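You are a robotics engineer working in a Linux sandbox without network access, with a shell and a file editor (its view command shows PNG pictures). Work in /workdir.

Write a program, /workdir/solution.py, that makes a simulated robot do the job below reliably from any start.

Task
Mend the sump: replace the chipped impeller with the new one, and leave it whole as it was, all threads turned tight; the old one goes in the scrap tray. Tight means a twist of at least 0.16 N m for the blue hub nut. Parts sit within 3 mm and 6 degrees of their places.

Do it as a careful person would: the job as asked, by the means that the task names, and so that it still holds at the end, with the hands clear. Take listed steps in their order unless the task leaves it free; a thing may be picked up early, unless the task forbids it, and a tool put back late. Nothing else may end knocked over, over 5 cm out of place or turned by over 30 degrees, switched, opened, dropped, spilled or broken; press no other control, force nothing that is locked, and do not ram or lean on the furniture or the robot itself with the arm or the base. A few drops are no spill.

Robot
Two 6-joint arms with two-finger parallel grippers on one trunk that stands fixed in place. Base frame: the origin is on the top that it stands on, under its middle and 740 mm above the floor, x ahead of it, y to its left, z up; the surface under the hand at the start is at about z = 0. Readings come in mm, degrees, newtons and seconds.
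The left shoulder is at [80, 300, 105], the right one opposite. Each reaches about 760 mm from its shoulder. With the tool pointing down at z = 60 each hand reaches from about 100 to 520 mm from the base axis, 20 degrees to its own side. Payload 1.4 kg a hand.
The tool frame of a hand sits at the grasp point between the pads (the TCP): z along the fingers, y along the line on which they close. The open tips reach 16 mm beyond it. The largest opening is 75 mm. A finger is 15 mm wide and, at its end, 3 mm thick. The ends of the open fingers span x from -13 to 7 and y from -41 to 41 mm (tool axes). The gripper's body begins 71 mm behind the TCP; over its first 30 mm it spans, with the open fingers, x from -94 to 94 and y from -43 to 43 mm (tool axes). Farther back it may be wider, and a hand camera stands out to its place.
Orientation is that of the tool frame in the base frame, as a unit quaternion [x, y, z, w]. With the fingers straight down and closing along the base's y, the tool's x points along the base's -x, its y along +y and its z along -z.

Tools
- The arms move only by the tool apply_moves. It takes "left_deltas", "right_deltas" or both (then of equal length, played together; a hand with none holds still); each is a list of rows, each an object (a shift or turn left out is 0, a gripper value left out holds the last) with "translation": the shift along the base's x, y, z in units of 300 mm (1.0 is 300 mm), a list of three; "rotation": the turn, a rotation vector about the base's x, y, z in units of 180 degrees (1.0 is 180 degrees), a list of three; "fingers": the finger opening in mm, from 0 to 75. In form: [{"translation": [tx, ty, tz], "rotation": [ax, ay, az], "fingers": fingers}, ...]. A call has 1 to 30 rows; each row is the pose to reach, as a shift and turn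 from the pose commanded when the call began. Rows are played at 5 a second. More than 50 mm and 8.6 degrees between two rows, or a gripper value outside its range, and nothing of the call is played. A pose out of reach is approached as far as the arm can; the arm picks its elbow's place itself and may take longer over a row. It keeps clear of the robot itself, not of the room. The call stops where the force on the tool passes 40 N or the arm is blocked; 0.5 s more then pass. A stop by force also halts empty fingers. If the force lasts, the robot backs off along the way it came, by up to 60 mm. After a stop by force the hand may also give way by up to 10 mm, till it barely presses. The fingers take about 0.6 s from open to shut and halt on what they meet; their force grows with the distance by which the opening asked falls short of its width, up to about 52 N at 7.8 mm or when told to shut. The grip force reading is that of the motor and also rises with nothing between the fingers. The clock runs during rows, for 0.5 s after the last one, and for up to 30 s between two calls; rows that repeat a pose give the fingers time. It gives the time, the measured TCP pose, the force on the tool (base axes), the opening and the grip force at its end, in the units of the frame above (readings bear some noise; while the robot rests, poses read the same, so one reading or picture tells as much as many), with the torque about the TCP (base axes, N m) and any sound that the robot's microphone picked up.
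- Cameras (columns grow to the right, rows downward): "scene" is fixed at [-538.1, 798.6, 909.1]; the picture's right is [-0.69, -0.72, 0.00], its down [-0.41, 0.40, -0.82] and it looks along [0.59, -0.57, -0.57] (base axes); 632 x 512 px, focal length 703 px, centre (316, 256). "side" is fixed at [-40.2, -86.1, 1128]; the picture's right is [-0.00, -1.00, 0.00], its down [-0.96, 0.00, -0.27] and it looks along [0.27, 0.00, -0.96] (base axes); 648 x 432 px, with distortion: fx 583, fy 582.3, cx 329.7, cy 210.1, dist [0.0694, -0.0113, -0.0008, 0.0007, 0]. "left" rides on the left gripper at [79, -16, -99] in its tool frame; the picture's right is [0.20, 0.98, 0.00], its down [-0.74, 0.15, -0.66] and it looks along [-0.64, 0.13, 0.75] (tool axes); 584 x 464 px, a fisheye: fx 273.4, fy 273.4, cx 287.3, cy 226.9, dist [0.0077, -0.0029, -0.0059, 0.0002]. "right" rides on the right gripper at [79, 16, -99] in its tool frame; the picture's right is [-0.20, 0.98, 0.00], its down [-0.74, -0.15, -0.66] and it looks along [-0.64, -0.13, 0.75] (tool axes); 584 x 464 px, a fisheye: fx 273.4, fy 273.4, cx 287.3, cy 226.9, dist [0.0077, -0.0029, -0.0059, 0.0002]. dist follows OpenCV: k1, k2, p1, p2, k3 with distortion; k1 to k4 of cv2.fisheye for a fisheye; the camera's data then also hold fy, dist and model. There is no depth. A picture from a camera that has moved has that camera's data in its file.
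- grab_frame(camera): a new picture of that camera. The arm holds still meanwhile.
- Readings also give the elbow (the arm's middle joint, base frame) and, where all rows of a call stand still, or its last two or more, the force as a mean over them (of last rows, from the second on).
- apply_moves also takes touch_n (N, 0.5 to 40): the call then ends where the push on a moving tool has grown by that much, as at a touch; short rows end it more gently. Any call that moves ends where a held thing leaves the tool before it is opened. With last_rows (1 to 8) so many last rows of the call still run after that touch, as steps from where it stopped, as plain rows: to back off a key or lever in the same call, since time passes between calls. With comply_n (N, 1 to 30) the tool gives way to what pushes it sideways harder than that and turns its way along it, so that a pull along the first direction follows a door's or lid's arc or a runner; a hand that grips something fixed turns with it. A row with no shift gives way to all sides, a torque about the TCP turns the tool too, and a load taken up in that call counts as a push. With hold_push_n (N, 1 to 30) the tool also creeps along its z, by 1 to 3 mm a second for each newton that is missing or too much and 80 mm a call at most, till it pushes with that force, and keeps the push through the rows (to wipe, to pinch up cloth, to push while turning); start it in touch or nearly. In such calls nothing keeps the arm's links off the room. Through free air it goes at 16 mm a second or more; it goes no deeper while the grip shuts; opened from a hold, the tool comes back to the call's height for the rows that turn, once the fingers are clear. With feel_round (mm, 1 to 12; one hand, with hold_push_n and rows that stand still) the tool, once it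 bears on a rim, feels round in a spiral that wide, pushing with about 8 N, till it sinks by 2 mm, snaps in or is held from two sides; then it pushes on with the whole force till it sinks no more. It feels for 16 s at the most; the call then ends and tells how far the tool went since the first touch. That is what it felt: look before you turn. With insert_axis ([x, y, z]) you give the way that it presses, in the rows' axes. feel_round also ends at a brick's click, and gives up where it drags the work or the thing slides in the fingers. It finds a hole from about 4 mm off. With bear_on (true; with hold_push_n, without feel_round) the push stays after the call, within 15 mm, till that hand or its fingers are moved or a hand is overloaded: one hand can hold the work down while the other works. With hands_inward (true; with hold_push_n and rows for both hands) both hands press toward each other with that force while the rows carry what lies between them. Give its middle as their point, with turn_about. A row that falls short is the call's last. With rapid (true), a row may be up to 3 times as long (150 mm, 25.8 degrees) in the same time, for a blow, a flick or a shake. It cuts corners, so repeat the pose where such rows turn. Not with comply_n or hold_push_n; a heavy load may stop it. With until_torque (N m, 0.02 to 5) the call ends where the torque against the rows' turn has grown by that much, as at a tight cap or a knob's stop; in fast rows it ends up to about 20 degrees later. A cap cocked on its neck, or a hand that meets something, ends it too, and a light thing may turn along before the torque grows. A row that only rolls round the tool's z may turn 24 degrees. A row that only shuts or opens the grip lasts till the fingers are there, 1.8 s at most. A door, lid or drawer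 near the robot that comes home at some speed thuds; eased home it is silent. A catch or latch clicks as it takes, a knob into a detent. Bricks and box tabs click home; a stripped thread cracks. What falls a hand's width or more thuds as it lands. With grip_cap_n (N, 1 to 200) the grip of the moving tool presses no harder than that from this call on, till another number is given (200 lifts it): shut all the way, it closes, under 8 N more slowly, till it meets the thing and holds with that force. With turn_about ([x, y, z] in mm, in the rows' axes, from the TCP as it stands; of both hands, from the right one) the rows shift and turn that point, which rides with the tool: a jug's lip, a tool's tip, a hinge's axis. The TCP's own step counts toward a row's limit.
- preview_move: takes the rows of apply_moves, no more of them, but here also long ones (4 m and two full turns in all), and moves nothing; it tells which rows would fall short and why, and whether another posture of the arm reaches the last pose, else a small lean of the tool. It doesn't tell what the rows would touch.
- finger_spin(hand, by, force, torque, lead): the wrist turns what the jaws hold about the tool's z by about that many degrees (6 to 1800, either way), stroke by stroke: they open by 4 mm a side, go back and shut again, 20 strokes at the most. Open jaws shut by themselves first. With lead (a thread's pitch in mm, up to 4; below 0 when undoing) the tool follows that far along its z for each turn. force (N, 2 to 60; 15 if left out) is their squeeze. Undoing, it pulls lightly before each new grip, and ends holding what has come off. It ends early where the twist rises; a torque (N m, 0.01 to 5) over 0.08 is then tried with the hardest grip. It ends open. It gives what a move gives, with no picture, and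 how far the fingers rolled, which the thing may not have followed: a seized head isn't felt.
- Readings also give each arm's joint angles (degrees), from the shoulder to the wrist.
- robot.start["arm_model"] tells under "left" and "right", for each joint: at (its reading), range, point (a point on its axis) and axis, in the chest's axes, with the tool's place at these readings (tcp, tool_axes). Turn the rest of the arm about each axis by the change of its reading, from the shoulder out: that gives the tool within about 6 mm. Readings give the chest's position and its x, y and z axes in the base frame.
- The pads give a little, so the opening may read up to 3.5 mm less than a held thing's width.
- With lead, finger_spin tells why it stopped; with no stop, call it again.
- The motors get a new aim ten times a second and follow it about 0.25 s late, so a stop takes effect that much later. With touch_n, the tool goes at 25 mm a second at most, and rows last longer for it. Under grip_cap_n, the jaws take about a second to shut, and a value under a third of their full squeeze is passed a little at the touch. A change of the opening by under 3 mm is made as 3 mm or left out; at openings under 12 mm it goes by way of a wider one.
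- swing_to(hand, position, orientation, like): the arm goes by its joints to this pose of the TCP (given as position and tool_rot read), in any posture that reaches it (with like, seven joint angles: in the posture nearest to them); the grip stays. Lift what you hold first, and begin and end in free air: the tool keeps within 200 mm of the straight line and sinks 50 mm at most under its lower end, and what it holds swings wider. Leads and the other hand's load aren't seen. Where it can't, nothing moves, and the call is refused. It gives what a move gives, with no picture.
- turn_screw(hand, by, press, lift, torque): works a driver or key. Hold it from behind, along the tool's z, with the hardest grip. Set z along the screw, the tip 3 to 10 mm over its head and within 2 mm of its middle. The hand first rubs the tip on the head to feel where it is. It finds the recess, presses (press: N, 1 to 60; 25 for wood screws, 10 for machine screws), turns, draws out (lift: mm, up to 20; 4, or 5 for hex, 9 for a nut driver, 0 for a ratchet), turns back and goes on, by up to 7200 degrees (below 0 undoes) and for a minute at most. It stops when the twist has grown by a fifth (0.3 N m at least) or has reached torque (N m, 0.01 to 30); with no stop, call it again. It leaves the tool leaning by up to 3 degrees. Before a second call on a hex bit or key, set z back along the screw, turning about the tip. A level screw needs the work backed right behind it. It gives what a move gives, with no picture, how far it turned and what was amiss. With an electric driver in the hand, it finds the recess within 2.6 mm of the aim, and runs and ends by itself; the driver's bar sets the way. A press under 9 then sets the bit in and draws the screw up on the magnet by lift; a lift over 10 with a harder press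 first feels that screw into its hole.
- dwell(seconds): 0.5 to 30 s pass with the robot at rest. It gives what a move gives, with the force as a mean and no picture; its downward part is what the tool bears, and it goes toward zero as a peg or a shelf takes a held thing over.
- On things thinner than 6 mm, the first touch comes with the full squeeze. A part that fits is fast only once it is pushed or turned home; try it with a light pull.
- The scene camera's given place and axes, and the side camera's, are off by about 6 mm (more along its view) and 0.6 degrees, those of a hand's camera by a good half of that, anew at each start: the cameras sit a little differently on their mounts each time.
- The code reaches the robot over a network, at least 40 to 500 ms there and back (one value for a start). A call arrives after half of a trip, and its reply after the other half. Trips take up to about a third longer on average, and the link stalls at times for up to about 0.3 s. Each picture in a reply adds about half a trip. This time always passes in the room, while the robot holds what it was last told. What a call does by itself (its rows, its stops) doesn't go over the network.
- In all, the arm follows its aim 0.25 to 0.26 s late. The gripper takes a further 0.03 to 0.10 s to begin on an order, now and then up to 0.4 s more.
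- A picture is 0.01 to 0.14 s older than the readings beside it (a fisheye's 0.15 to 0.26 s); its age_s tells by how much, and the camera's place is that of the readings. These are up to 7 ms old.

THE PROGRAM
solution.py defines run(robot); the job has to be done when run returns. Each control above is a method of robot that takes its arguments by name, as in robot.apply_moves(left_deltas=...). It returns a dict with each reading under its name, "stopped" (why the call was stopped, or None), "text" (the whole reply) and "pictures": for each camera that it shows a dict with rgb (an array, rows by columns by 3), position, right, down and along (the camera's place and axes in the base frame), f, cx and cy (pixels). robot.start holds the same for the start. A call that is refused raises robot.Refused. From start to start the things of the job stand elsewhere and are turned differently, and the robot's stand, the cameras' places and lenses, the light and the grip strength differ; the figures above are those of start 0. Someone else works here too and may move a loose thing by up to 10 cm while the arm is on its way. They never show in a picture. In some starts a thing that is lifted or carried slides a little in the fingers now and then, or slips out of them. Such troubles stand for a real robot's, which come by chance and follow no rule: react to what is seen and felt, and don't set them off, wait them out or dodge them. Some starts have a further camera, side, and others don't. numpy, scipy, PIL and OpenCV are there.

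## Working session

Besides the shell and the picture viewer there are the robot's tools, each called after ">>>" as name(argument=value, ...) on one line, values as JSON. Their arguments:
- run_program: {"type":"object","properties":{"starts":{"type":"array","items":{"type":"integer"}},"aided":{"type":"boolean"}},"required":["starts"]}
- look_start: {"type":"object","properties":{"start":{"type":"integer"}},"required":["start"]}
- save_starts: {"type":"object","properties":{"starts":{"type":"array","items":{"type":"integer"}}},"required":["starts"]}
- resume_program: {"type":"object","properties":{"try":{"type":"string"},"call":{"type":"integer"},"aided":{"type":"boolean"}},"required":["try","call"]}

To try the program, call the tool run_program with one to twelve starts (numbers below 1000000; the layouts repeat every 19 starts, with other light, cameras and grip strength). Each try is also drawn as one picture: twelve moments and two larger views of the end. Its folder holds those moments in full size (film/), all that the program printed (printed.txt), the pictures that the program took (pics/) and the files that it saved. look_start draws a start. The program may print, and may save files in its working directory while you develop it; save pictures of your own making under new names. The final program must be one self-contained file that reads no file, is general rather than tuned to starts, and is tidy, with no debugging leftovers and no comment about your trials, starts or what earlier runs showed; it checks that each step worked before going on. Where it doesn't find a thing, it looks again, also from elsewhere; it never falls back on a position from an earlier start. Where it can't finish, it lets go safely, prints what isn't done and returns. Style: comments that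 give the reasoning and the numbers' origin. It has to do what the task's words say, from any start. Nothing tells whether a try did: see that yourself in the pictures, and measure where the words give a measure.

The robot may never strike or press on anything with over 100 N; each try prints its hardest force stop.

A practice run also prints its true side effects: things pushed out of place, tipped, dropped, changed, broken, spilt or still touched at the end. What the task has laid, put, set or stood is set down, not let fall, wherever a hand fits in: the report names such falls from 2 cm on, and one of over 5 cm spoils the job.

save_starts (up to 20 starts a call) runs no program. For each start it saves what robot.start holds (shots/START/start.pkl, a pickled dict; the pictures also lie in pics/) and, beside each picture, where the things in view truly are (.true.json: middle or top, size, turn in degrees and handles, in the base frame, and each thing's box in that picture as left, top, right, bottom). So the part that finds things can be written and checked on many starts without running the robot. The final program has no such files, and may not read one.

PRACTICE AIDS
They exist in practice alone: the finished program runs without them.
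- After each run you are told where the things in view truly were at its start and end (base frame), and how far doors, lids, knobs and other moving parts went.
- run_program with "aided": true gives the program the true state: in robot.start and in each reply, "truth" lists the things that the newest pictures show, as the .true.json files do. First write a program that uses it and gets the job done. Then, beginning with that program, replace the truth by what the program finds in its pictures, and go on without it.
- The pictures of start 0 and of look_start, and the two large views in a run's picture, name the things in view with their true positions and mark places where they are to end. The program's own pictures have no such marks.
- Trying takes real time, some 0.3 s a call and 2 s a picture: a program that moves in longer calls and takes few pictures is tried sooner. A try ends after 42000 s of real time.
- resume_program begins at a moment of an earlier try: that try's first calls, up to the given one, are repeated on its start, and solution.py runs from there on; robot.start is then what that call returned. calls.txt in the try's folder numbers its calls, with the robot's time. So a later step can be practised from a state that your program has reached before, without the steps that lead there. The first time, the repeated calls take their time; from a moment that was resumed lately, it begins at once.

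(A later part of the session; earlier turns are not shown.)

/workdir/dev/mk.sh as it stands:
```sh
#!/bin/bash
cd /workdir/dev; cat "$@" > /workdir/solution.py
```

```bash
cd /workdir; ls; cd src; ls; wc -l p*.py; cat mk.sh
```

```text
__pycache__
dev
pics
runs
shots
solution.py
src
start0
d_cover.py
d_drop.py
d_lean.py
d_plan.py
d_prev.py
d_rec.py
d_stat.py
dev.py
mk.sh
off.py
p1_geometry.py
p2_vision.py
p3_shapes.py
p4_bench.py
p4x_fallen.py
p5_hand.py
p6_plan.py
p7_job.py
   159 p1_geometry.py
   212 p2_vision.py
   193 p3_shapes.py
   266 p4_bench.py
   168 p4x_fallen.py
   372 p5_hand.py
   232 p6_plan.py
   523 p7_job.py
  2125 total
#!/bin/bash
cd /workdir/src; cat p[0-9]*.py "$@" > /workdir/solution.py; python3 -m py_compile /workdir/solution.py
```

```bash
cd /workdir/src; ./mk.sh; wc -l ../solution.py; awk 'length>100{print FILENAME": "FNR}' p*.py; cat p7_job.py
```

```text
2125 ../solution.py
# ---------------------------------------------------------------------------------------------
# The job
# ---------------------------------------------------------------------------------------------

PITCH = 1.75  # of the nut's thread
NUT_GRIP = 26  # the pads then slip at about 0.5 N m, which spares the thread
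TIGHT = 0.42  # N m as read: the 0.16 asked for, up to 0.15 of the wrist's friction, and a reserve
STEPS = 60  # the job takes ten, and a fallen part up to eight more
MISHAPS = 15  # so many of them may go wrong


class Job:
    def __init__(self, robot):
        self.bench = Bench(robot)
        self.hands = [Hand(self.bench, name) for name in ('left', 'right')]
        self.planner = Planner(self.bench, self.hands)
        self.begun = self.tight = self.done = False
        self.undone = 0  # the nut's turn from where it was tight

    # What comes next

    def left_to_do(self):
        """The parts that are not yet where they are to end, in the order of their steps."""
        bench = self.bench
        order = [bench.old, bench.new, bench.screen, bench.arm, bench.nut]
        while order and order[0].state == ('scrapped' if order[0] is bench.old else 'seated'):
            if order.pop(0) is bench.nut and not self.tight:
                return [bench.nut]
        return order

    def advance(self):
        """Takes the next step. The state of things alone tells which, also after a mishap."""
        bench, to_do = self.bench, self.left_to_do()
        full = [hand for hand in self.hands if hand.held]
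        lost = [part for part in bench.parts if part.state == 'lost']
        fallen = [part for part in bench.parts if part.state == 'fallen']
        in_the_way = [part for part in to_do[1:] if part.aboard]
        if not self.begun:
            self.begin()
        elif full:
            self.empty(full[0])
        elif fallen:  # first, since it may lie on top of what is lost
            self.retrieve(fallen[0])
        elif lost:
            self.search(lost[0])
        elif in_the_way:
            self.take_off(in_the_way[-1])
        elif not to_do:
            self.finish()
        elif to_do[0] is bench.old:
            self.scrap(bench.old)
        else:
            self.put_on(to_do[0])

    # Looking round

    def lookout(self, hand, bearing=-15, out=220, roll=0):
        """A pose high over the bench, by default the hand's rest. Angles count inward."""
        bearing, roll = -hand.side * bearing, -hand.side * roll
        return pointing(hand.foot + heading(bearing) * out + (0, 0, 185), bearing + roll)

    def make_way(self, but=None):
        for hand in self.hands:
            rest = self.lookout(hand)
            if hand is not but and np.linalg.norm(step(hand.pose, rest)[:3]) > 30:
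                hand.travel(rest)

    def look_at(self, place, hand=None):
        """A view of a place from high above, by the nearer hand unless one is named."""
        hand = hand or min(self.hands, key=lambda hand: hand.polar(place)[1])
        self.make_way(hand)
        bearing, out = hand.polar(place)
        for farthest, roll in itertools.product((400, 300, 140), (0, -45, 45)):
            spot = hand.foot + heading(bearing) * np.clip(out - 30, 140, farthest) + (0, 0, 175)
            pose = pointing(spot, bearing + roll)
            if hand.allows(hand.route(hand.pose, pose, hand.held, hand.in_hand)):
                hand.travel(pose)
                break
        return hand.look()

    def look_round(self, place):
        """Views of a place from three sides; the camera stands 8 cm off the hand's axis."""
        hand = min(self.hands, key=lambda hand: hand.polar(place)[1])
        self.make_way(hand)
        bearing, out = hand.polar(place)
        spot, views = hand.foot + heading(bearing) * np.clip(out, 160, 420) + (0, 0, 175), []
        for roll in -70, 0, 70:
            if hand.allows(hand.route(hand.pose, pointing(spot, bearing + roll))):
                hand.travel(pointing(spot, bearing + roll), fingers=75)
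                views.append(hand.look())
        return views or [self.look_at(place)]

    def survey(self):
        """Both hands look all over the bench. This calibrates them, too."""
        views = []
        for hand in self.hands:
            self.make_way(hand)
            seen = []
            for post in (10, 260, 25), (50, 250, 0), (85, 190, -35), (30, 180, -40), (-15, 220, 0):
                hand.travel(self.lookout(hand, *post), fingers=75)
                view = hand.look()
                seen += [view] if view.sighted or len(hand.sightings) >= 3 else []
            if len(hand.sightings) < 3:
                raise Mishap(f'the {hand.name} hand has not seen the sump')
            hand.wood = wood_in(seen)
            for view in seen:
                view.compare_with(hand.wood)
            views += seen
        self.bench.chart(views, untouched=not self.begun)
        for part in self.bench.parts:
            sought = part.state == 'lost' and (part is self.bench.tray or not self.begun)
            if sought or part.state == 'loose' and not part.aboard:
                if not self.bench.find(part, views):
                    part.state = 'lost'
        return views

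    def begin(self):
        for hand in self.hands:
            hand.slide(self.lookout(hand), pace=30)
        self.survey()
        self.planner.find_berths()
        self.begun = True

    def search(self, part):
        """Finds a part that is not where it was: it may have been moved, or have fallen."""
        bench = self.bench
        for hand in self.hands:
            self.withdraw(hand)
        for reach in 200, 500:
            views = self.look_round(part.pose[:3, 3]) if reach == 200 else self.survey()
            if part is bench.old and any(map(bench.in_tray, views)):
                part.state = 'scrapped'
            elif part is bench.tray:
                bench.find(part, views, within=reach)
            else:
                self.hunt(part, views, reach)
            if part.state != 'lost':
                return
        raise GiveUp(f'the {part.name} is nowhere to be seen')

    def hunt(self, part, views, reach):
        """Looks closer where these views seem to show a part, which may lie in any way."""
        bench = self.bench
        for guess in Hunt(bench, part, views).guesses(reach)[:3]:
            views = self.look_round(guess.pose[:3, 3])
            if Hunt(bench, part, views).confirm(guess.pose):
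                break
        else:
            return
        level = upright(part.pose[:3, 3], bearing_of(part.pose[:3, 0]))
        bench.chart_round(part, level, views)
        for other in bench.neighbours(part, 25):  # it may have knocked them aside
            if not bench.find(other, views, within=130):
                other.state = 'lost'
        room = bench.room(placed(level, part.underside) * (1, 1, 0), [part]).min()
        # A small part's slant is seen to 15 degrees, but a bare table leaves it none.
        if slant_of(part.pose) < (3 if part.wide else 20) and part.pose[2, 3] < 7 and room > 0:
            part.pose, part.state = raised(level, -level[2, 3]), 'loose'

    def locate(self, part, view):
        """Takes the pose of a part that is at rest from a close view."""
        if part.state == 'fallen':
            found = part.hunt.update(view)
        elif not part.aboard:
            found = self.bench.find(part, [view], within=130)
        elif found := (pose := self.bench.inspect(part, view)) is not None:
            off = step(part.seat, pose)
            if part.state == 'seated' and part is not self.bench.nut and off[2] < 3:
                pose = upright(part.seat[:3, 3], yaw_of(pose))  # its seat holds it truer than that
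            part.pose = pose
        if not found:
            part.state = 'lost'
            raise Mishap(f'the {part.name} is not where it was')

    # Taking and setting down

    def plan(self, part, goal):
        """A way to take a part to the goal, else to any place; with a margin if there is one."""
        self.make_way()
        for hand in self.hands:  # the robot judges a way with the fingers as they stand
            hand.set_fingers(part.hub + GAP)
        for margin in MARGIN, 0:
            way = goal is not None and self.planner.carry(part, [(0, goal)], margin)
            if way := way or self.planner.carry(part, self.planner.places_for(part), margin):
                return way
        if part.state == 'loose':  # a hand that leans further may still get at it
            part.state, part.hunt = 'fallen', Hunt(self.bench, part, [])
        raise Mishap(f'neither hand can take the {part.name} from above')

    def reach_for(self, part, goal):
        """Brings open fingers round a part's hub, ready to take it to the goal (or any place)."""
        for _ in range(4):
            way, before = self.plan(part, goal), part.pose
            hand = way.hand
            hand.travel(self.planner.hover(part, way.grip))
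            self.locate(part, hand.look())
            change, tool = step(before, part.pose), part.pose @ inverse(way.grip)
            if (np.linalg.norm(change[:3]) < 15 and np.linalg.norm(change[3:]) < 10
                    and hand.allows([], tool)):
                hand.slide(raised(tool, 25))
                hand.settle(raised(tool, 20), 2)
                hand.slide(tool)
                hand.settle(tool, 0.8)
                return way
        raise Mishap(f'the {part.name} does not stay in one place')

    def retrieve(self, part):
        """Takes a fallen part as it lies; it is then set down on bare table like any other."""
        self.make_way()
        for hand in self.hands:
            hand.set_fingers(part.hub + GAP)
        for _ in range(4):
            way, before = self.planner.pinch(part), part.pose
            if way is None:
                return self.clear_round(part)
            hand = way.hand
            self.make_way(hand)
            hand.travel(before @ inverse(way.grip) @ frame((0, 0, -60)), fingers=way.width + GAP)
            self.locate(part, hand.look())
            change = step(before @ part.hunt.middle, part.pose @ part.hunt.middle)
            if np.linalg.norm(change[:3]) < 12 and slant_of(inverse(before) @ part.pose) < 20:
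                # The grip was checked for room as it leaned, so only its place is mended.
                tool = frame(change[:3]) @ before @ inverse(way.grip)
                for back, tolerance in (25, 2), (0, 1):
                    hand.slide(tool @ frame((0, 0, -back)))
                    hand.settle(tool @ frame((0, 0, -back)), tolerance)
                return hand.take(part, width=way.width)
        raise Mishap(f'the {part.name} does not stay in one place')

    def clear_round(self, part):
        """Takes away the next of the parts that may keep the hands from a fallen one."""
        bench = self.bench
        others = [other for other in bench.neighbours(part, 20) if other is not bench.tray]
        if np.hypot(*part.pose[:2, 3]) < bench.arm.reach + 70:
            others += [other for other in bench.stack if other.state == 'seated']
        if not others:
            raise GiveUp(f'neither hand can get at the {part.name}')
        self.take_off(others[0])

    def pick_up(self, part, way):
        hand = way.hand
        if part.state != 'seated':
            hand.take(part)
        elif part is self.bench.nut:
            self.undo_nut(way._replace(goal=part.pose))
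        else:
            hand.take(part)
            if not part.wide:
                self.pull_off(hand)
        self.lift(hand)

    def pull_off(self, hand):
        """An impeller is a push fit, which takes 5 to about 25 N."""
        rest, start = hand.aim, hand.pose
        for force in range(6, 40, 3):
            hand.press(rest, force)
            if step(start, hand.pose)[2] > 6:
                return hand.relax()
        raise Mishap(f'the {hand.held.name} does not come off')

    def lift(self, hand):
        part, pose = hand.held, hand.held_pose
        top = raised(hand.pose, self.planner.lift_from(part, pose))
        hand.slide(top, pace=10)
        hand.settle(top, 2)
        if on_sump(pose) and step(hand.pose, top)[2] > 4:
            raise Mishap(f'the {part.name} sticks')
        hand.look()

    def set_down(self, hand, pose, state):
        part = hand.held
        hand.travel(raised(hand.carrying(pose), 50))
        hand.look()
        hand.slide(raised(hand.carrying(pose), 16))
        hand.settle(raised(hand.carrying(pose), 12), 3)
        if hand.lower(hand.carrying(pose)) > 9:
            self.bench.mark(part.distance(MAP, pose) < 0, False)
            raise Mishap(f'something is in the way of the {part.name}')
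        hand.relax()
        hand.let_go(state)
        for pose in way_out(hand.pose):
            hand.slide(pose)

    def park(self, hand, pose):
        part = hand.held
        self.set_down(hand, pose, 'loose')
        self.locate(part, hand.look())

    def empty(self, hand):
        """Frees a hand after a mishap. What is fast stays; else it is set down on bare table."""
        part = hand.held
        if on_sump(hand.held_pose) and self.planner.lift_from(part, hand.held_pose) > 3:
            if not hand.comes_up():
                home = part is self.bench.nut or step(part.seat, hand.held_pose)[2] < 3
                hand.let_go('seated' if home else 'loose')
                return self.withdraw(hand)
        self.lift(hand)
        # Set down aslant, it tips over, nearer to upright than before. A search tells how it lies.
        self.set_down(hand, self.planner.drop_off(hand), 'lost')

    def withdraw(self, hand):
        """Takes the open hand up over the sump's height; away from the robot, too, if it must."""
        start = hand.pose
        if start[2, 3] < 160:
            away = heading(bearing_of(start[:3, 3] + hand.origin))
            for aside in 0, 50, 100, 200:
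                shift = aside * away + (0, 0, 165 - start[2, 3])
                if hand.allows([], *(frame(shift * share) @ start for share in (0.1, 0.4, 1))):
                    return hand.slide(frame(shift) @ start)
            hand.slide(raised(start, shift[2]))

    # The nut

    def stroke(self, way, start, end, lift=0):
        """The tool's poses as it turns the nut, at the height that the nut now has.

        The angles count from the way's goal, which is the strokes' anticlockwise end.
        """
        height = POST_TOP + self.undone * PITCH / 360 + lift
        angles = np.linspace(start, end, 2 + int(abs(end - start) / 7.6))[1:]
        return [upright((0, 0, height), yaw_of(way.goal) + angle) @ inverse(way.grip)
                for angle in angles]

    def regrip(self, way, start, end, force):
        """Turns the open hand back, and takes the nut anew."""
        poses = self.stroke(way, start, end)
        way.hand.follow(poses)
        way.hand.settle(poses[-1], 1.2)
        self.bench.nut.pose = poses[-1] @ way.grip
        way.hand.take(self.bench.nut, force)

    def undo_nut(self, way):
        hand, self.tight = way.hand, False
        while self.undone < 3600:  # the stud has under seven turns of thread
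            self.regrip(way, 0, -STROKE, GRIP)
            self.undone += STROKE
            turn = self.stroke(way, -STROKE, 0)
            # Towards the stroke's end the hand pulls, so that a free nut comes up at once.
            pulls = np.linspace(0, 10, len(turn))
            hand.follow([raised(pose, pull) for pose, pull in zip(turn, pulls)])
            if step(turn[-1], hand.pose)[2] > 6:
                return
            hand.follow(turn[-1:])
            hand.let_go('seated')
        raise GiveUp('the nut does not come off')

    def start_nut(self, hand, goal):
        """Sets the nut on the stud and gives it a stroke; True if the thread has taken it."""
        hand.lower(hand.carrying(goal))
        hand.relax()
        hand.set_fingers(0, NUT_GRIP)
        self.undone = (goal[2, 3] - POST_TOP) * 360 / PITCH - STROKE
        way = Carry(hand, hand.in_hand, goal)
        hand.follow(self.stroke(way, 0, -STROKE, -4))
        if not hand.comes_up():
            return True
        hand.follow(self.stroke(way, -STROKE, 0, 12))
        hand.set_fingers(0)
        return False

    def tighten_nut(self, way, start):
        """Screws the nut down; the open hand stands at the angle start of its stroke."""
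        hand = way.hand
        while self.undone > -600:
            self.regrip(way, start, 0, NUT_GRIP)
            self.undone -= STROKE
            turn, start = self.stroke(way, 0, -STROKE, -2), -STROKE
            twist = 0
            if not hand.follow(turn, until_torque=0.12):
                # The twist has begun to rise: on by 3 degrees at a time, to the thread's stop.
                for angle in np.arange(wrapped(yaw_of(hand.pose) - yaw_of(turn[-1])), 0, -3):
                    hand.follow([upright((0, 0, 0), angle) @ turn[-1]])
                    if (twist := abs(hand.reading('torque')[2])) > TIGHT:
                        hand.relax()
                        break
            hand.let_go('seated')
            if twist > TIGHT:
                return
        raise Mishap('the nut does not draw tight')

    # Fitting the other parts

    def slip_on(self, hand, goal):
        """Lowers the held part over its post or shaft; False if it stands on top of that."""
        part = hand.held
        stands = hand.lower(hand.carrying(raised(goal, -5))) > 3
        if stands and not hand.feel_in(hand.carrying(goal)):
            return False
        if hand.lower(hand.carrying(upright(part.seat[:3, 3], yaw_of(goal)))) > 6:
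            raise Mishap(f'the {part.name} sticks on its way down')
        return True

    def snap_on(self, hand, goal):
        """Presses the impeller onto its shaft; True if it then withstands a light pull."""
        if not self.slip_on(hand, goal):
            return False
        hand.relax()
        rest = hand.aim
        for force in range(6, 31, 3):
            hand.press(rest, -force)
            if self.bench.heard('snap'):
                break
        hand.play([rest])
        return not hand.comes_up()

    def fit(self, hand, yaw):
        """Brings the held part over its seat, lines it up by sight, and puts it home."""
        part, bench = hand.held, self.bench
        mouth, put_home = {bench.nut: (STUD_TOP - 1, self.start_nut),
                           bench.new: (SHAFT_TOP, self.snap_on)}.get(part, (POST_TOP, self.slip_on))
        entry = upright((*part.seat[:2, 3], mouth), yaw)
        top = raised(entry, max(self.planner.lift_from(part, entry), 14))
        hand.travel(hand.carrying(raised(top, 4)))
        hand.look()
        hand.settle(hand.carrying(top), 2)
        # The holes leave 0.7 mm of play, and the pictures are about as good as that.
        for aside in [np.zeros(3)] * 2 + list(1.5 * heading(np.arange(0, 360, 120))):
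            goal = frame(aside) @ entry
            hand.slide(hand.carrying(raised(goal, 10)), pace=8)
            hand.settle(hand.carrying(raised(goal, 8)), 1)
            hand.look()
            for height in 8, 5, 2.5:
                hand.settle(hand.carrying(raised(goal, height)), 0.4)
            if put_home(hand, goal):
                hand.relax()
                return hand.let_go('seated')
        raise Mishap(f'the {part.name} does not go home')

    # The steps

    def take_off(self, part):
        berth = self.planner.berths.get(part)
        # Something may have been put there in the meantime.
        if berth is not None and not self.bench.is_free(part, berth, self.look_at(berth[:3, 3])):
            self.make_way()
            self.planner.find_berths()
            raise Mishap(f'the place for the {part.name} is taken')
        way = self.reach_for(part, berth)
        self.pick_up(part, way)
        self.planner.berths.pop(part, None)
        self.park(way.hand, way.goal)

    def fetch(self, part, goal):
        """Picks a part up for its goal. If no hand reaches both, it is first moved nearer."""
        way = self.reach_for(part, goal)
        self.pick_up(part, way)
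        if np.linalg.norm(step(way.goal, goal)[:3]) > 1:
            self.park(way.hand, way.goal)
            raise Mishap(f'the {part.name} had to be set down on the way')
        return way

    def scrap(self, part):
        bench = self.bench
        way = self.fetch(part, raised(bench.tray.pose, 4))
        hand = way.hand
        self.locate(bench.tray, self.look_at(bench.tray.pose[:3, 3], hand))
        self.set_down(hand, upright((*bench.tray.pose[:2, 3], 4), yaw_of(way.goal)), 'scrapped')
        if not bench.in_tray(hand.look()):
            part.state = 'lost'
            raise Mishap(f'the {part.name} is not in the tray')

    def put_on(self, part):
        nut = self.bench.nut
        if part is nut and nut.state == 'seated':  # on its thread, but not yet tight
            way = self.reach_for(nut, nut.seat)
            self.tighten_nut(way._replace(goal=nut.pose), 0)
        else:
            way = self.fetch(part, part.seat)
            self.fit(way.hand, yaw_of(way.goal))
            if part is nut:
                self.tighten_nut(way, -STROKE)
        self.withdraw(way.hand)
        self.locate(part, way.hand.look())
        off = step(part.seat, part.pose)
        # The task allows 3 mm and 6 degrees. The spray arm is the same after half a turn.
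        if off[2] > 2.5 or not part.round and abs(wrapped(2 * off[5])) / 2 > 5:
            if part is nut:  # tight too early: it is cocked on its thread
                return self.take_off(nut)
            part.state = 'loose'
            raise Mishap(f'the {part.name} does not sit as it did')
        self.tight = part is nut

    def finish(self):
        self.make_way()
        self.done = True

    def stand_down(self):
        """Frees the hands and takes them clear, as far as that can be done."""
        for hand in self.hands:
            for means in self.empty, self.unload:
                    if hand.held:
                        means(hand)
            self.make_way()

    def unload(self, hand):
        """Sets the held part down on whatever lies straight under it."""
        while hand.held_pose[2, 3] > 0 and hand.lower(raised(hand.pose, -8)) < 0:
            pass
        hand.relax()
        hand.let_go('loose')
        self.withdraw(hand)


def run(robot):
    job, mishaps = Job(robot), 0
    for _ in range(STEPS):
        try:
            job.advance()
        except (Mishap, robot.Refused) as mishap:
            print(f'That went wrong: {mishap}.')
            mishaps += 1
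        except Exception as reason:  # whatever it is, nothing may stay in the hands
            print(f'Giving up: {reason}.')
            break
        if job.done:
            print('The sump is mended.')
            return
        if mishaps == MISHAPS:
            break
    job.stand_down()
    print('Not in its place, or not fast:', ', '.join(part.name for part in job.left_to_do()))
```

```bash
cd /workdir/src; cat p1_geometry.py p4x_fallen.py
```

```text
"""Mend the sump: swap the chipped impeller for the new one and close the sump again.

The nut, the spray arm and the filter screen come off in turn and are set down on bare table, the
impellers are swapped, and the three parts go back.

The arms' readings are some millimetres and degrees off, while the parts fit within a millimetre.
The sump, though, is bolted down square to the robot and its shape is known, so it serves as the
calibration target: every picture that shows it tells where that hand truly is. Hence all places
are given in the sump's frame: the base's axes, with the origin on the table under the sump's post.
Lengths are in mm, angles in degrees, forces in N, and poses are 4 x 4 matrices.
"""
import contextlib
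import functools
import heapq
import itertools
from collections import namedtuple

import cv2
import numpy as np
from scipy.ndimage import minimum_filter1d
from scipy.spatial import ConvexHull
from scipy.spatial.transform import Rotation


class GiveUp(Exception):
    """The job cannot be finished; the text says why."""


class Mishap(Exception):
    """A step went wrong in a way that another try may mend."""


# ---------------------------------------------------------------------------------------------
# Geometry
# ---------------------------------------------------------------------------------------------

def spin(x=0.0, y=0.0, z=0.0):
    """The rotation matrix of a rotation vector."""
    return cv2.Rodrigues(np.radians([x, y, z]))[0]


def frame(place=(0, 0, 0), axes=np.eye(3)):
    pose = np.eye(4)
    pose[:3, :3], pose[:3, 3] = axes, place
    return pose


def inverse(pose):
    return frame(-pose[:3, 3] @ pose[:3, :3], pose[:3, :3].T)


def placed(pose, points):
    return points @ pose[:3, :3].T + pose[:3, 3]


def raised(pose, height):
    return frame((0, 0, height)) @ pose


def step(old, new):
    """The shift and the rotation vector, as six numbers, that lead from one pose to another."""
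    turn = Rotation.from_matrix(new[:3, :3] @ old[:3, :3].T).as_rotvec()
    return np.r_[new[:3, 3] - old[:3, 3], np.degrees(turn)]


def stepped(pose, by, pivot=None):
    """The pose after such a step; it turns about the pivot, else about its own origin."""
    pivot = pose[:3, 3] if pivot is None else pivot
    turn = spin(*by[3:])
    return frame(pivot + by[:3] - turn @ pivot, turn) @ pose


def wrapped(angle):
    return (angle + 180) % 360 - 180


def yaw_of(pose):
    """The turn about the vertical, read off the y axis, which a hand's tilt leaves level."""
    return np.degrees(np.arctan2(-pose[0, 1], pose[1, 1]))


def slant_of(pose):
    """How far a part's axis is from upright."""
    return np.degrees(np.arccos(np.clip(pose[2, 2], -1, 1)))


def upright(place, yaw=0.0):
    return frame(place, spin(z=yaw))


def turned(pose, angle):
    """The pose after a turn about its own z axis."""
    return pose @ upright((0, 0, 0), angle)


def pointing(place, yaw, tilt=0.0):
    """A tool pose with the fingers down, tilted about their closing line away from the camera."""
    return frame(place, spin(z=yaw) @ spin(y=180 - tilt))


def heading(angles):
    """Level unit vectors."""
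    angles = np.radians(angles)
    return np.stack([np.cos(angles), np.sin(angles), 0 * angles], -1)


def bearing_of(vector):
    return np.degrees(np.arctan2(vector[1], vector[0]))


def lattice(*ranges):
    return np.stack(np.meshgrid(*ranges, indexing='ij'), -1).reshape(-1, len(ranges))


class Chain:
    """The kinematics of one arm in the base frame, from the model that the robot gives."""

    MOVING = [0, 1, 3, 4, 5, 6]  # the third of the seven joints is a dummy

    def __init__(self, start, name):
        model = start['arm_model'][name]
        chest = frame(start['chest position'], np.array(start['chest axes']).T)
        self.home = np.array(model['at'])[self.MOVING]
        self.limits = np.array(model['range'])[self.MOVING]
        self.points = placed(chest, np.array(model['point'])[self.MOVING])
        self.axes = np.array(model['axis'])[self.MOVING] @ chest[:3, :3].T
        self.axes /= np.linalg.norm(self.axes, axis=1, keepdims=True)
        u, _, v = np.linalg.svd(np.array(model['tool_axes']).T)
        self.tool = chest @ frame(model['tcp'], u @ v)

    def forward(self, joints):
        """The tool's pose, and its step for each degree of each joint."""
        turn, shift, axes, points = np.eye(3), np.zeros(3), [], []
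        for axis, point, angle in zip(self.axes, self.points, joints - self.home):
            axes.append(turn @ axis)
            points.append(turn @ point + shift)
            turn = turn @ spin(*(axis * angle))
            shift = points[-1] - turn @ point
        pose = frame(shift, turn) @ self.tool
        sweep = np.radians(np.cross(axes, pose[:3, 3] - np.array(points)))
        return pose, np.hstack([sweep, axes]).T

    def backward(self, pose):
        """The joint angles for a pose with the elbow up, or None if there are none."""
        bearing = bearing_of(pose[:3, 3] - self.points[0])
        joints = self.home.copy()
        joints[0] = bearing * self.axes[0, 2]
        joints[5] = wrapped(yaw_of(pose) - bearing) * np.sign(self.axes[5, 2])
        scale = np.repeat([1, 4], 3)  # a degree counts as much as 4 mm
        for _ in range(25):
            here, slope = self.forward(joints)
            error, slope = step(here, pose) * scale, slope * scale[:, None]
            if np.abs(error).max() < 0.02:
                return joints
            change = np.linalg.solve(slope.T @ slope + 0.01 * np.eye(6), slope.T @ error)
            joints = joints + change * min(1, 25 / np.abs(change).max())
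        return None


# ---------------------------------------------------------------------------------------------
# Finding a part that has fallen: it may lie any way up, and on top of other things
# ---------------------------------------------------------------------------------------------

# Each part's warmth, tint and light beside the wood and the tone of its edges, the height of its
# body's middle, and the bores (centre, radius, side) that tell its top from its underside.
Looks = namedtuple('Looks', 'shade tone middle bores')
LOOKS = {'hub nut': Looks((-1.45, -0.1, -0.65), BLUE, 10, [((0, 0, 0), 6.2, -1)]),
         'spray arm': Looks((-0.43, -0.05, -0.6), BLUE + 0.6 * SLATE, 8,
                            [((*nozzle, 16.3), 1.15, 1) for nozzle in (*NOZZLES, *-NOZZLES)]),
         'filter screen': Looks((-0.37, -0.04, -0.2), WHITE, 2, [((0, 0, 21.5), 11.6, 1)]),
         'chipped impeller': Looks((0.52, 0.1, -0.75), BROWN, 6, [((0, 0, 0), 3.2, -1)]),
         'new impeller': Looks((-0.26, -0.03, 0), WHITE, 6, [((0, 0, 0), 3.2, -1)])}

Lie = namedtuple('Lie', 'merit share pose matches')


def silhouette(hulls, eye, tone):
    """The outline of a thing that is made of convex hulls, from any side."""
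    edges = []
    for hull in hulls:
        facing, lines = hull.equations @ (*eye, 1) > 0, []
        for face, corner in zip(*np.nonzero(facing[:, None] & ~facing[hull.neighbors])):
            start, end = hull.points[np.delete(hull.simplices[face], corner)]
            outward = hull.equations[[face, hull.neighbors[face, corner]], :3].sum(0)
            lines.append(line(start, end, outward, tone, 1 + int(np.linalg.norm(end - start) / 4)))
        lines = np.vstack(lines)
        for other in set(hulls) - {hull}:
            # A ray misses a hull if it has left one face's plane before it enters the last.
            rate = (lines[:, :3] - eye) @ other.equations[:, :3].T + 1e-9
            reach = (1 - other.equations @ (*eye, 1)) / rate
            enters, leaves = np.where(rate < 0, reach, -9), np.where(rate > 0, reach, 9)
            lines = lines[enters.max(1) > leaves.min(1)]
        edges.append(lines)
    return edges


class Hunt:
    """The search for one part in several views: first by its colour, then by its edges."""

    def __init__(self, bench, part, views):
        self.bench, self.part, self.views = bench, part, views
        self.looks = LOOKS[part.name]
        self.middle = frame((0, 0, self.looks.middle))
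        self.random = np.random.default_rng(0)

    def shape(self, eye):
        edges = silhouette(self.part.hulls[:2 if self.part.round else None], eye, self.looks.tone)
        edges += [arc(radius, centre[2], DARK, 16 if radius > 3 else 6, centre[:2])
                  for centre, radius, side in self.looks.bores
                  if side * (eye - centre)[2] > 0.3 * np.linalg.norm(eye - centre)]
        return [(np.vstack(edges), [])]

    def likeness(self, view):
        """For each pixel, how much it is like the part, and whether it is in sight."""
        # Shade and sheen change the light most, and the warmth of a strong colour by an eighth.
        spread = 0.05 + abs(self.looks.shade[0]) / 8, 0.08, 0.35
        like = np.exp(-0.5 * np.square((view.shades - self.looks.shade) / spread).sum(2))
        return np.float32(np.dstack([like * (view.mask == 0), view.mask == 0]))

    def glimpses(self, reach):
        """Poses of the part's middle, that far around its last place, where its colour shows."""
        part, random = self.part, self.random
        layers = [self.likeness(view) for view in self.views]
        cloud = random.uniform(-1, 1, (5000, 3)) * (*(part.core + part.radius + 14), 0)
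        distance = part.distance(cloud, np.eye(4))
        cloud = np.vstack([cloud[distance < -4][:30], cloud[(distance > 4) & (distance < 14)][:30]])

        def axes(tried):
            return Rotation.from_euler('yz', tried[..., 3:], degrees=True).as_matrix()

        def merit(tried):
            points = cloud @ axes(tried).transpose(0, 2, 1) + tried[:, None, :3]
            found = sum(sample(layer, view.pixels(placed(inverse(view.eye), points)))
                        for view, layer in zip(self.views, layers))
            like, seen = found.reshape(-1, 2, 30, 2).sum(2).T
            inside, border = (like + 10) / (seen + 30)  # what is out of sight counts a third
            # The leaflet is full of pictures of the parts.
            return inside * (1 - border) * (tried[:, 0] < self.bench.far_edge[cells(tried)[1]] + 30)

        # A try is a place, a pitch and a yaw. The best of many random ones are bred for a while.
        low, high = (np.r_[part.pose[:2, 3] + side * reach, 72 + side * 67, side * 40 * part.wide,
                           side * 180] for side in (-1, 1))
        tried = random.uniform(low, high, (20000, 5))
        tried = tried[np.argsort(-merit(tried))[:200]]
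        for pace in np.geomspace(20, 2, 12):
            changes = random.normal(0, pace, (11, *tried.shape)) * (1, 1, 1.5, 1, 0.5)
            brood = np.clip([tried, *tried + changes], low, high)
            merits = merit(brood.reshape(-1, 5)).reshape(12, -1)
            tried, merits = brood[merits.argmax(0), range(len(tried))], merits.max(0)
        for _ in range(5):
            best = tried[merits.argmax()]
            if merits.max() > 0.3:
                yield frame(best[:3], axes(best))
            merits[np.linalg.norm(tried[:, :2] - best[:2], axis=1) < 30] = 0

    def fit(self, pose, masks):
        """Fits the part's pose to all views together."""
        def sights():
            return [Match(view, view.eye, self.shape, pose, mask)
                    for view, mask in zip(self.views, masks)]

        for scale in 1, 0.6, 0.3:
            pivot = (pose @ self.middle)[:3, 3]
            steps = self.random.normal(0, scale, (200, 6)) * (8, 8, 10, 5, 5, 3)
            steps[:, 3:] *= self.part.wide
            steps[0] = 0
            merits = sum(match.merits(steps, pivot, 3) for match in sights())
            pose = stepped(pose, steps[merits.argmax()], pivot)
        for shift, turn, windows in (5, 10, (6, 4, 3)), (3, 6, (4, 2)), (1.5, 1, (2, 2)):
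            spread, middle = np.repeat([shift, turn], 3), pose @ self.middle
            matches = [match.fit(spread, middle[:3, 3], windows) for match in sights()]
            prior = np.diag(1.0 / spread ** 2)
            normal, pull = prior.copy(), np.zeros(6)
            for match in matches:
                if match.count > 8:
                    normal += match.weight
                    pull += (match.weight + prior) @ step(middle, match.pose @ self.middle)
            pose = stepped(pose, np.linalg.solve(normal, pull), middle[:3, 3])
        count = sum(match.count for match in matches)
        share = count / (1 + sum(match.count / match.share for match in matches if match.count))
        return Lie(count * share, share, pose, matches)

    def lie(self, glimpse):
        """The best fit of the part about a pose of its middle, whichever way up."""
        if not self.part.round:
            slants = lattice(np.arange(0, 360, 30), [0])
        elif self.part.wide:  # the screen is too flat and wide to turn over
            slants = lattice([-12, 0, 12], [-12, 0, 12])
        else:
            slants = [heading(way) * slant for slant in range(0, 181, 30) for way in np.linspace(
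                0, 360, 1 + int(11 * np.sin(np.radians(slant))), endpoint=False)]
        masks = [self.bench.hidden_over(view, self.part, glimpse) for view in self.views]
        return max((self.fit(glimpse @ frame(axes=spin(*slant)) @ inverse(self.middle), masks)
                    for slant in slants), key=lambda lie: lie.merit)

    def guesses(self, reach):
        """The likeliest lies that far around the part's last place, the best first."""
        glimpses = [self.part.pose @ self.middle, *self.glimpses(reach)]
        return sorted(map(self.lie, glimpses), key=lambda lie: -lie.merit)

    def settled(self, pose):
        """The pose, mended where looks tell little: in its spin, and in a height near the table."""
        turn = bearing_of((inverse(self.part.pose) @ pose)[:3, 0])
        pose = turned(pose, -turn if self.part.round else 180 * (abs(turn) > 90))
        foot = placed(pose, self.part.corners)[:, 2].min()
        return raised(pose, -foot * (foot < 12))

    def confirm(self, pose):
        """Fits the part anew near a pose, and takes that down; True if it is there."""
        part, lie = self.part, self.lie(pose @ self.middle)
        # A small shape fits by chance here and there, with up to two thirds of its outline.
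        if found := lie.share > (0.55 if part.wide else 0.7) and lie.merit > 45:
            part.pose, part.state, part.hunt = self.settled(lie.pose), 'fallen', self
        return found

    def update(self, view):
        """Adds a close view. That one tells best where the part lies as its hand sees it."""
        self.views = self.views[-3:] + [view]
        lie = self.lie(self.part.pose @ self.middle)
        match = lie.matches[-1]
        match.pose = self.settled(lie.pose)
        pivot = (match.pose @ self.middle)[:3, 3]
        match.seek(lattice(*[np.arange(-14, 15, 2)] * 2), pivot, 2)
        self.part.pose = match.fit([3, 3, 1, 2, 2, 2], pivot).pose
        return match.share > 0.5 and match.count >= 15
```

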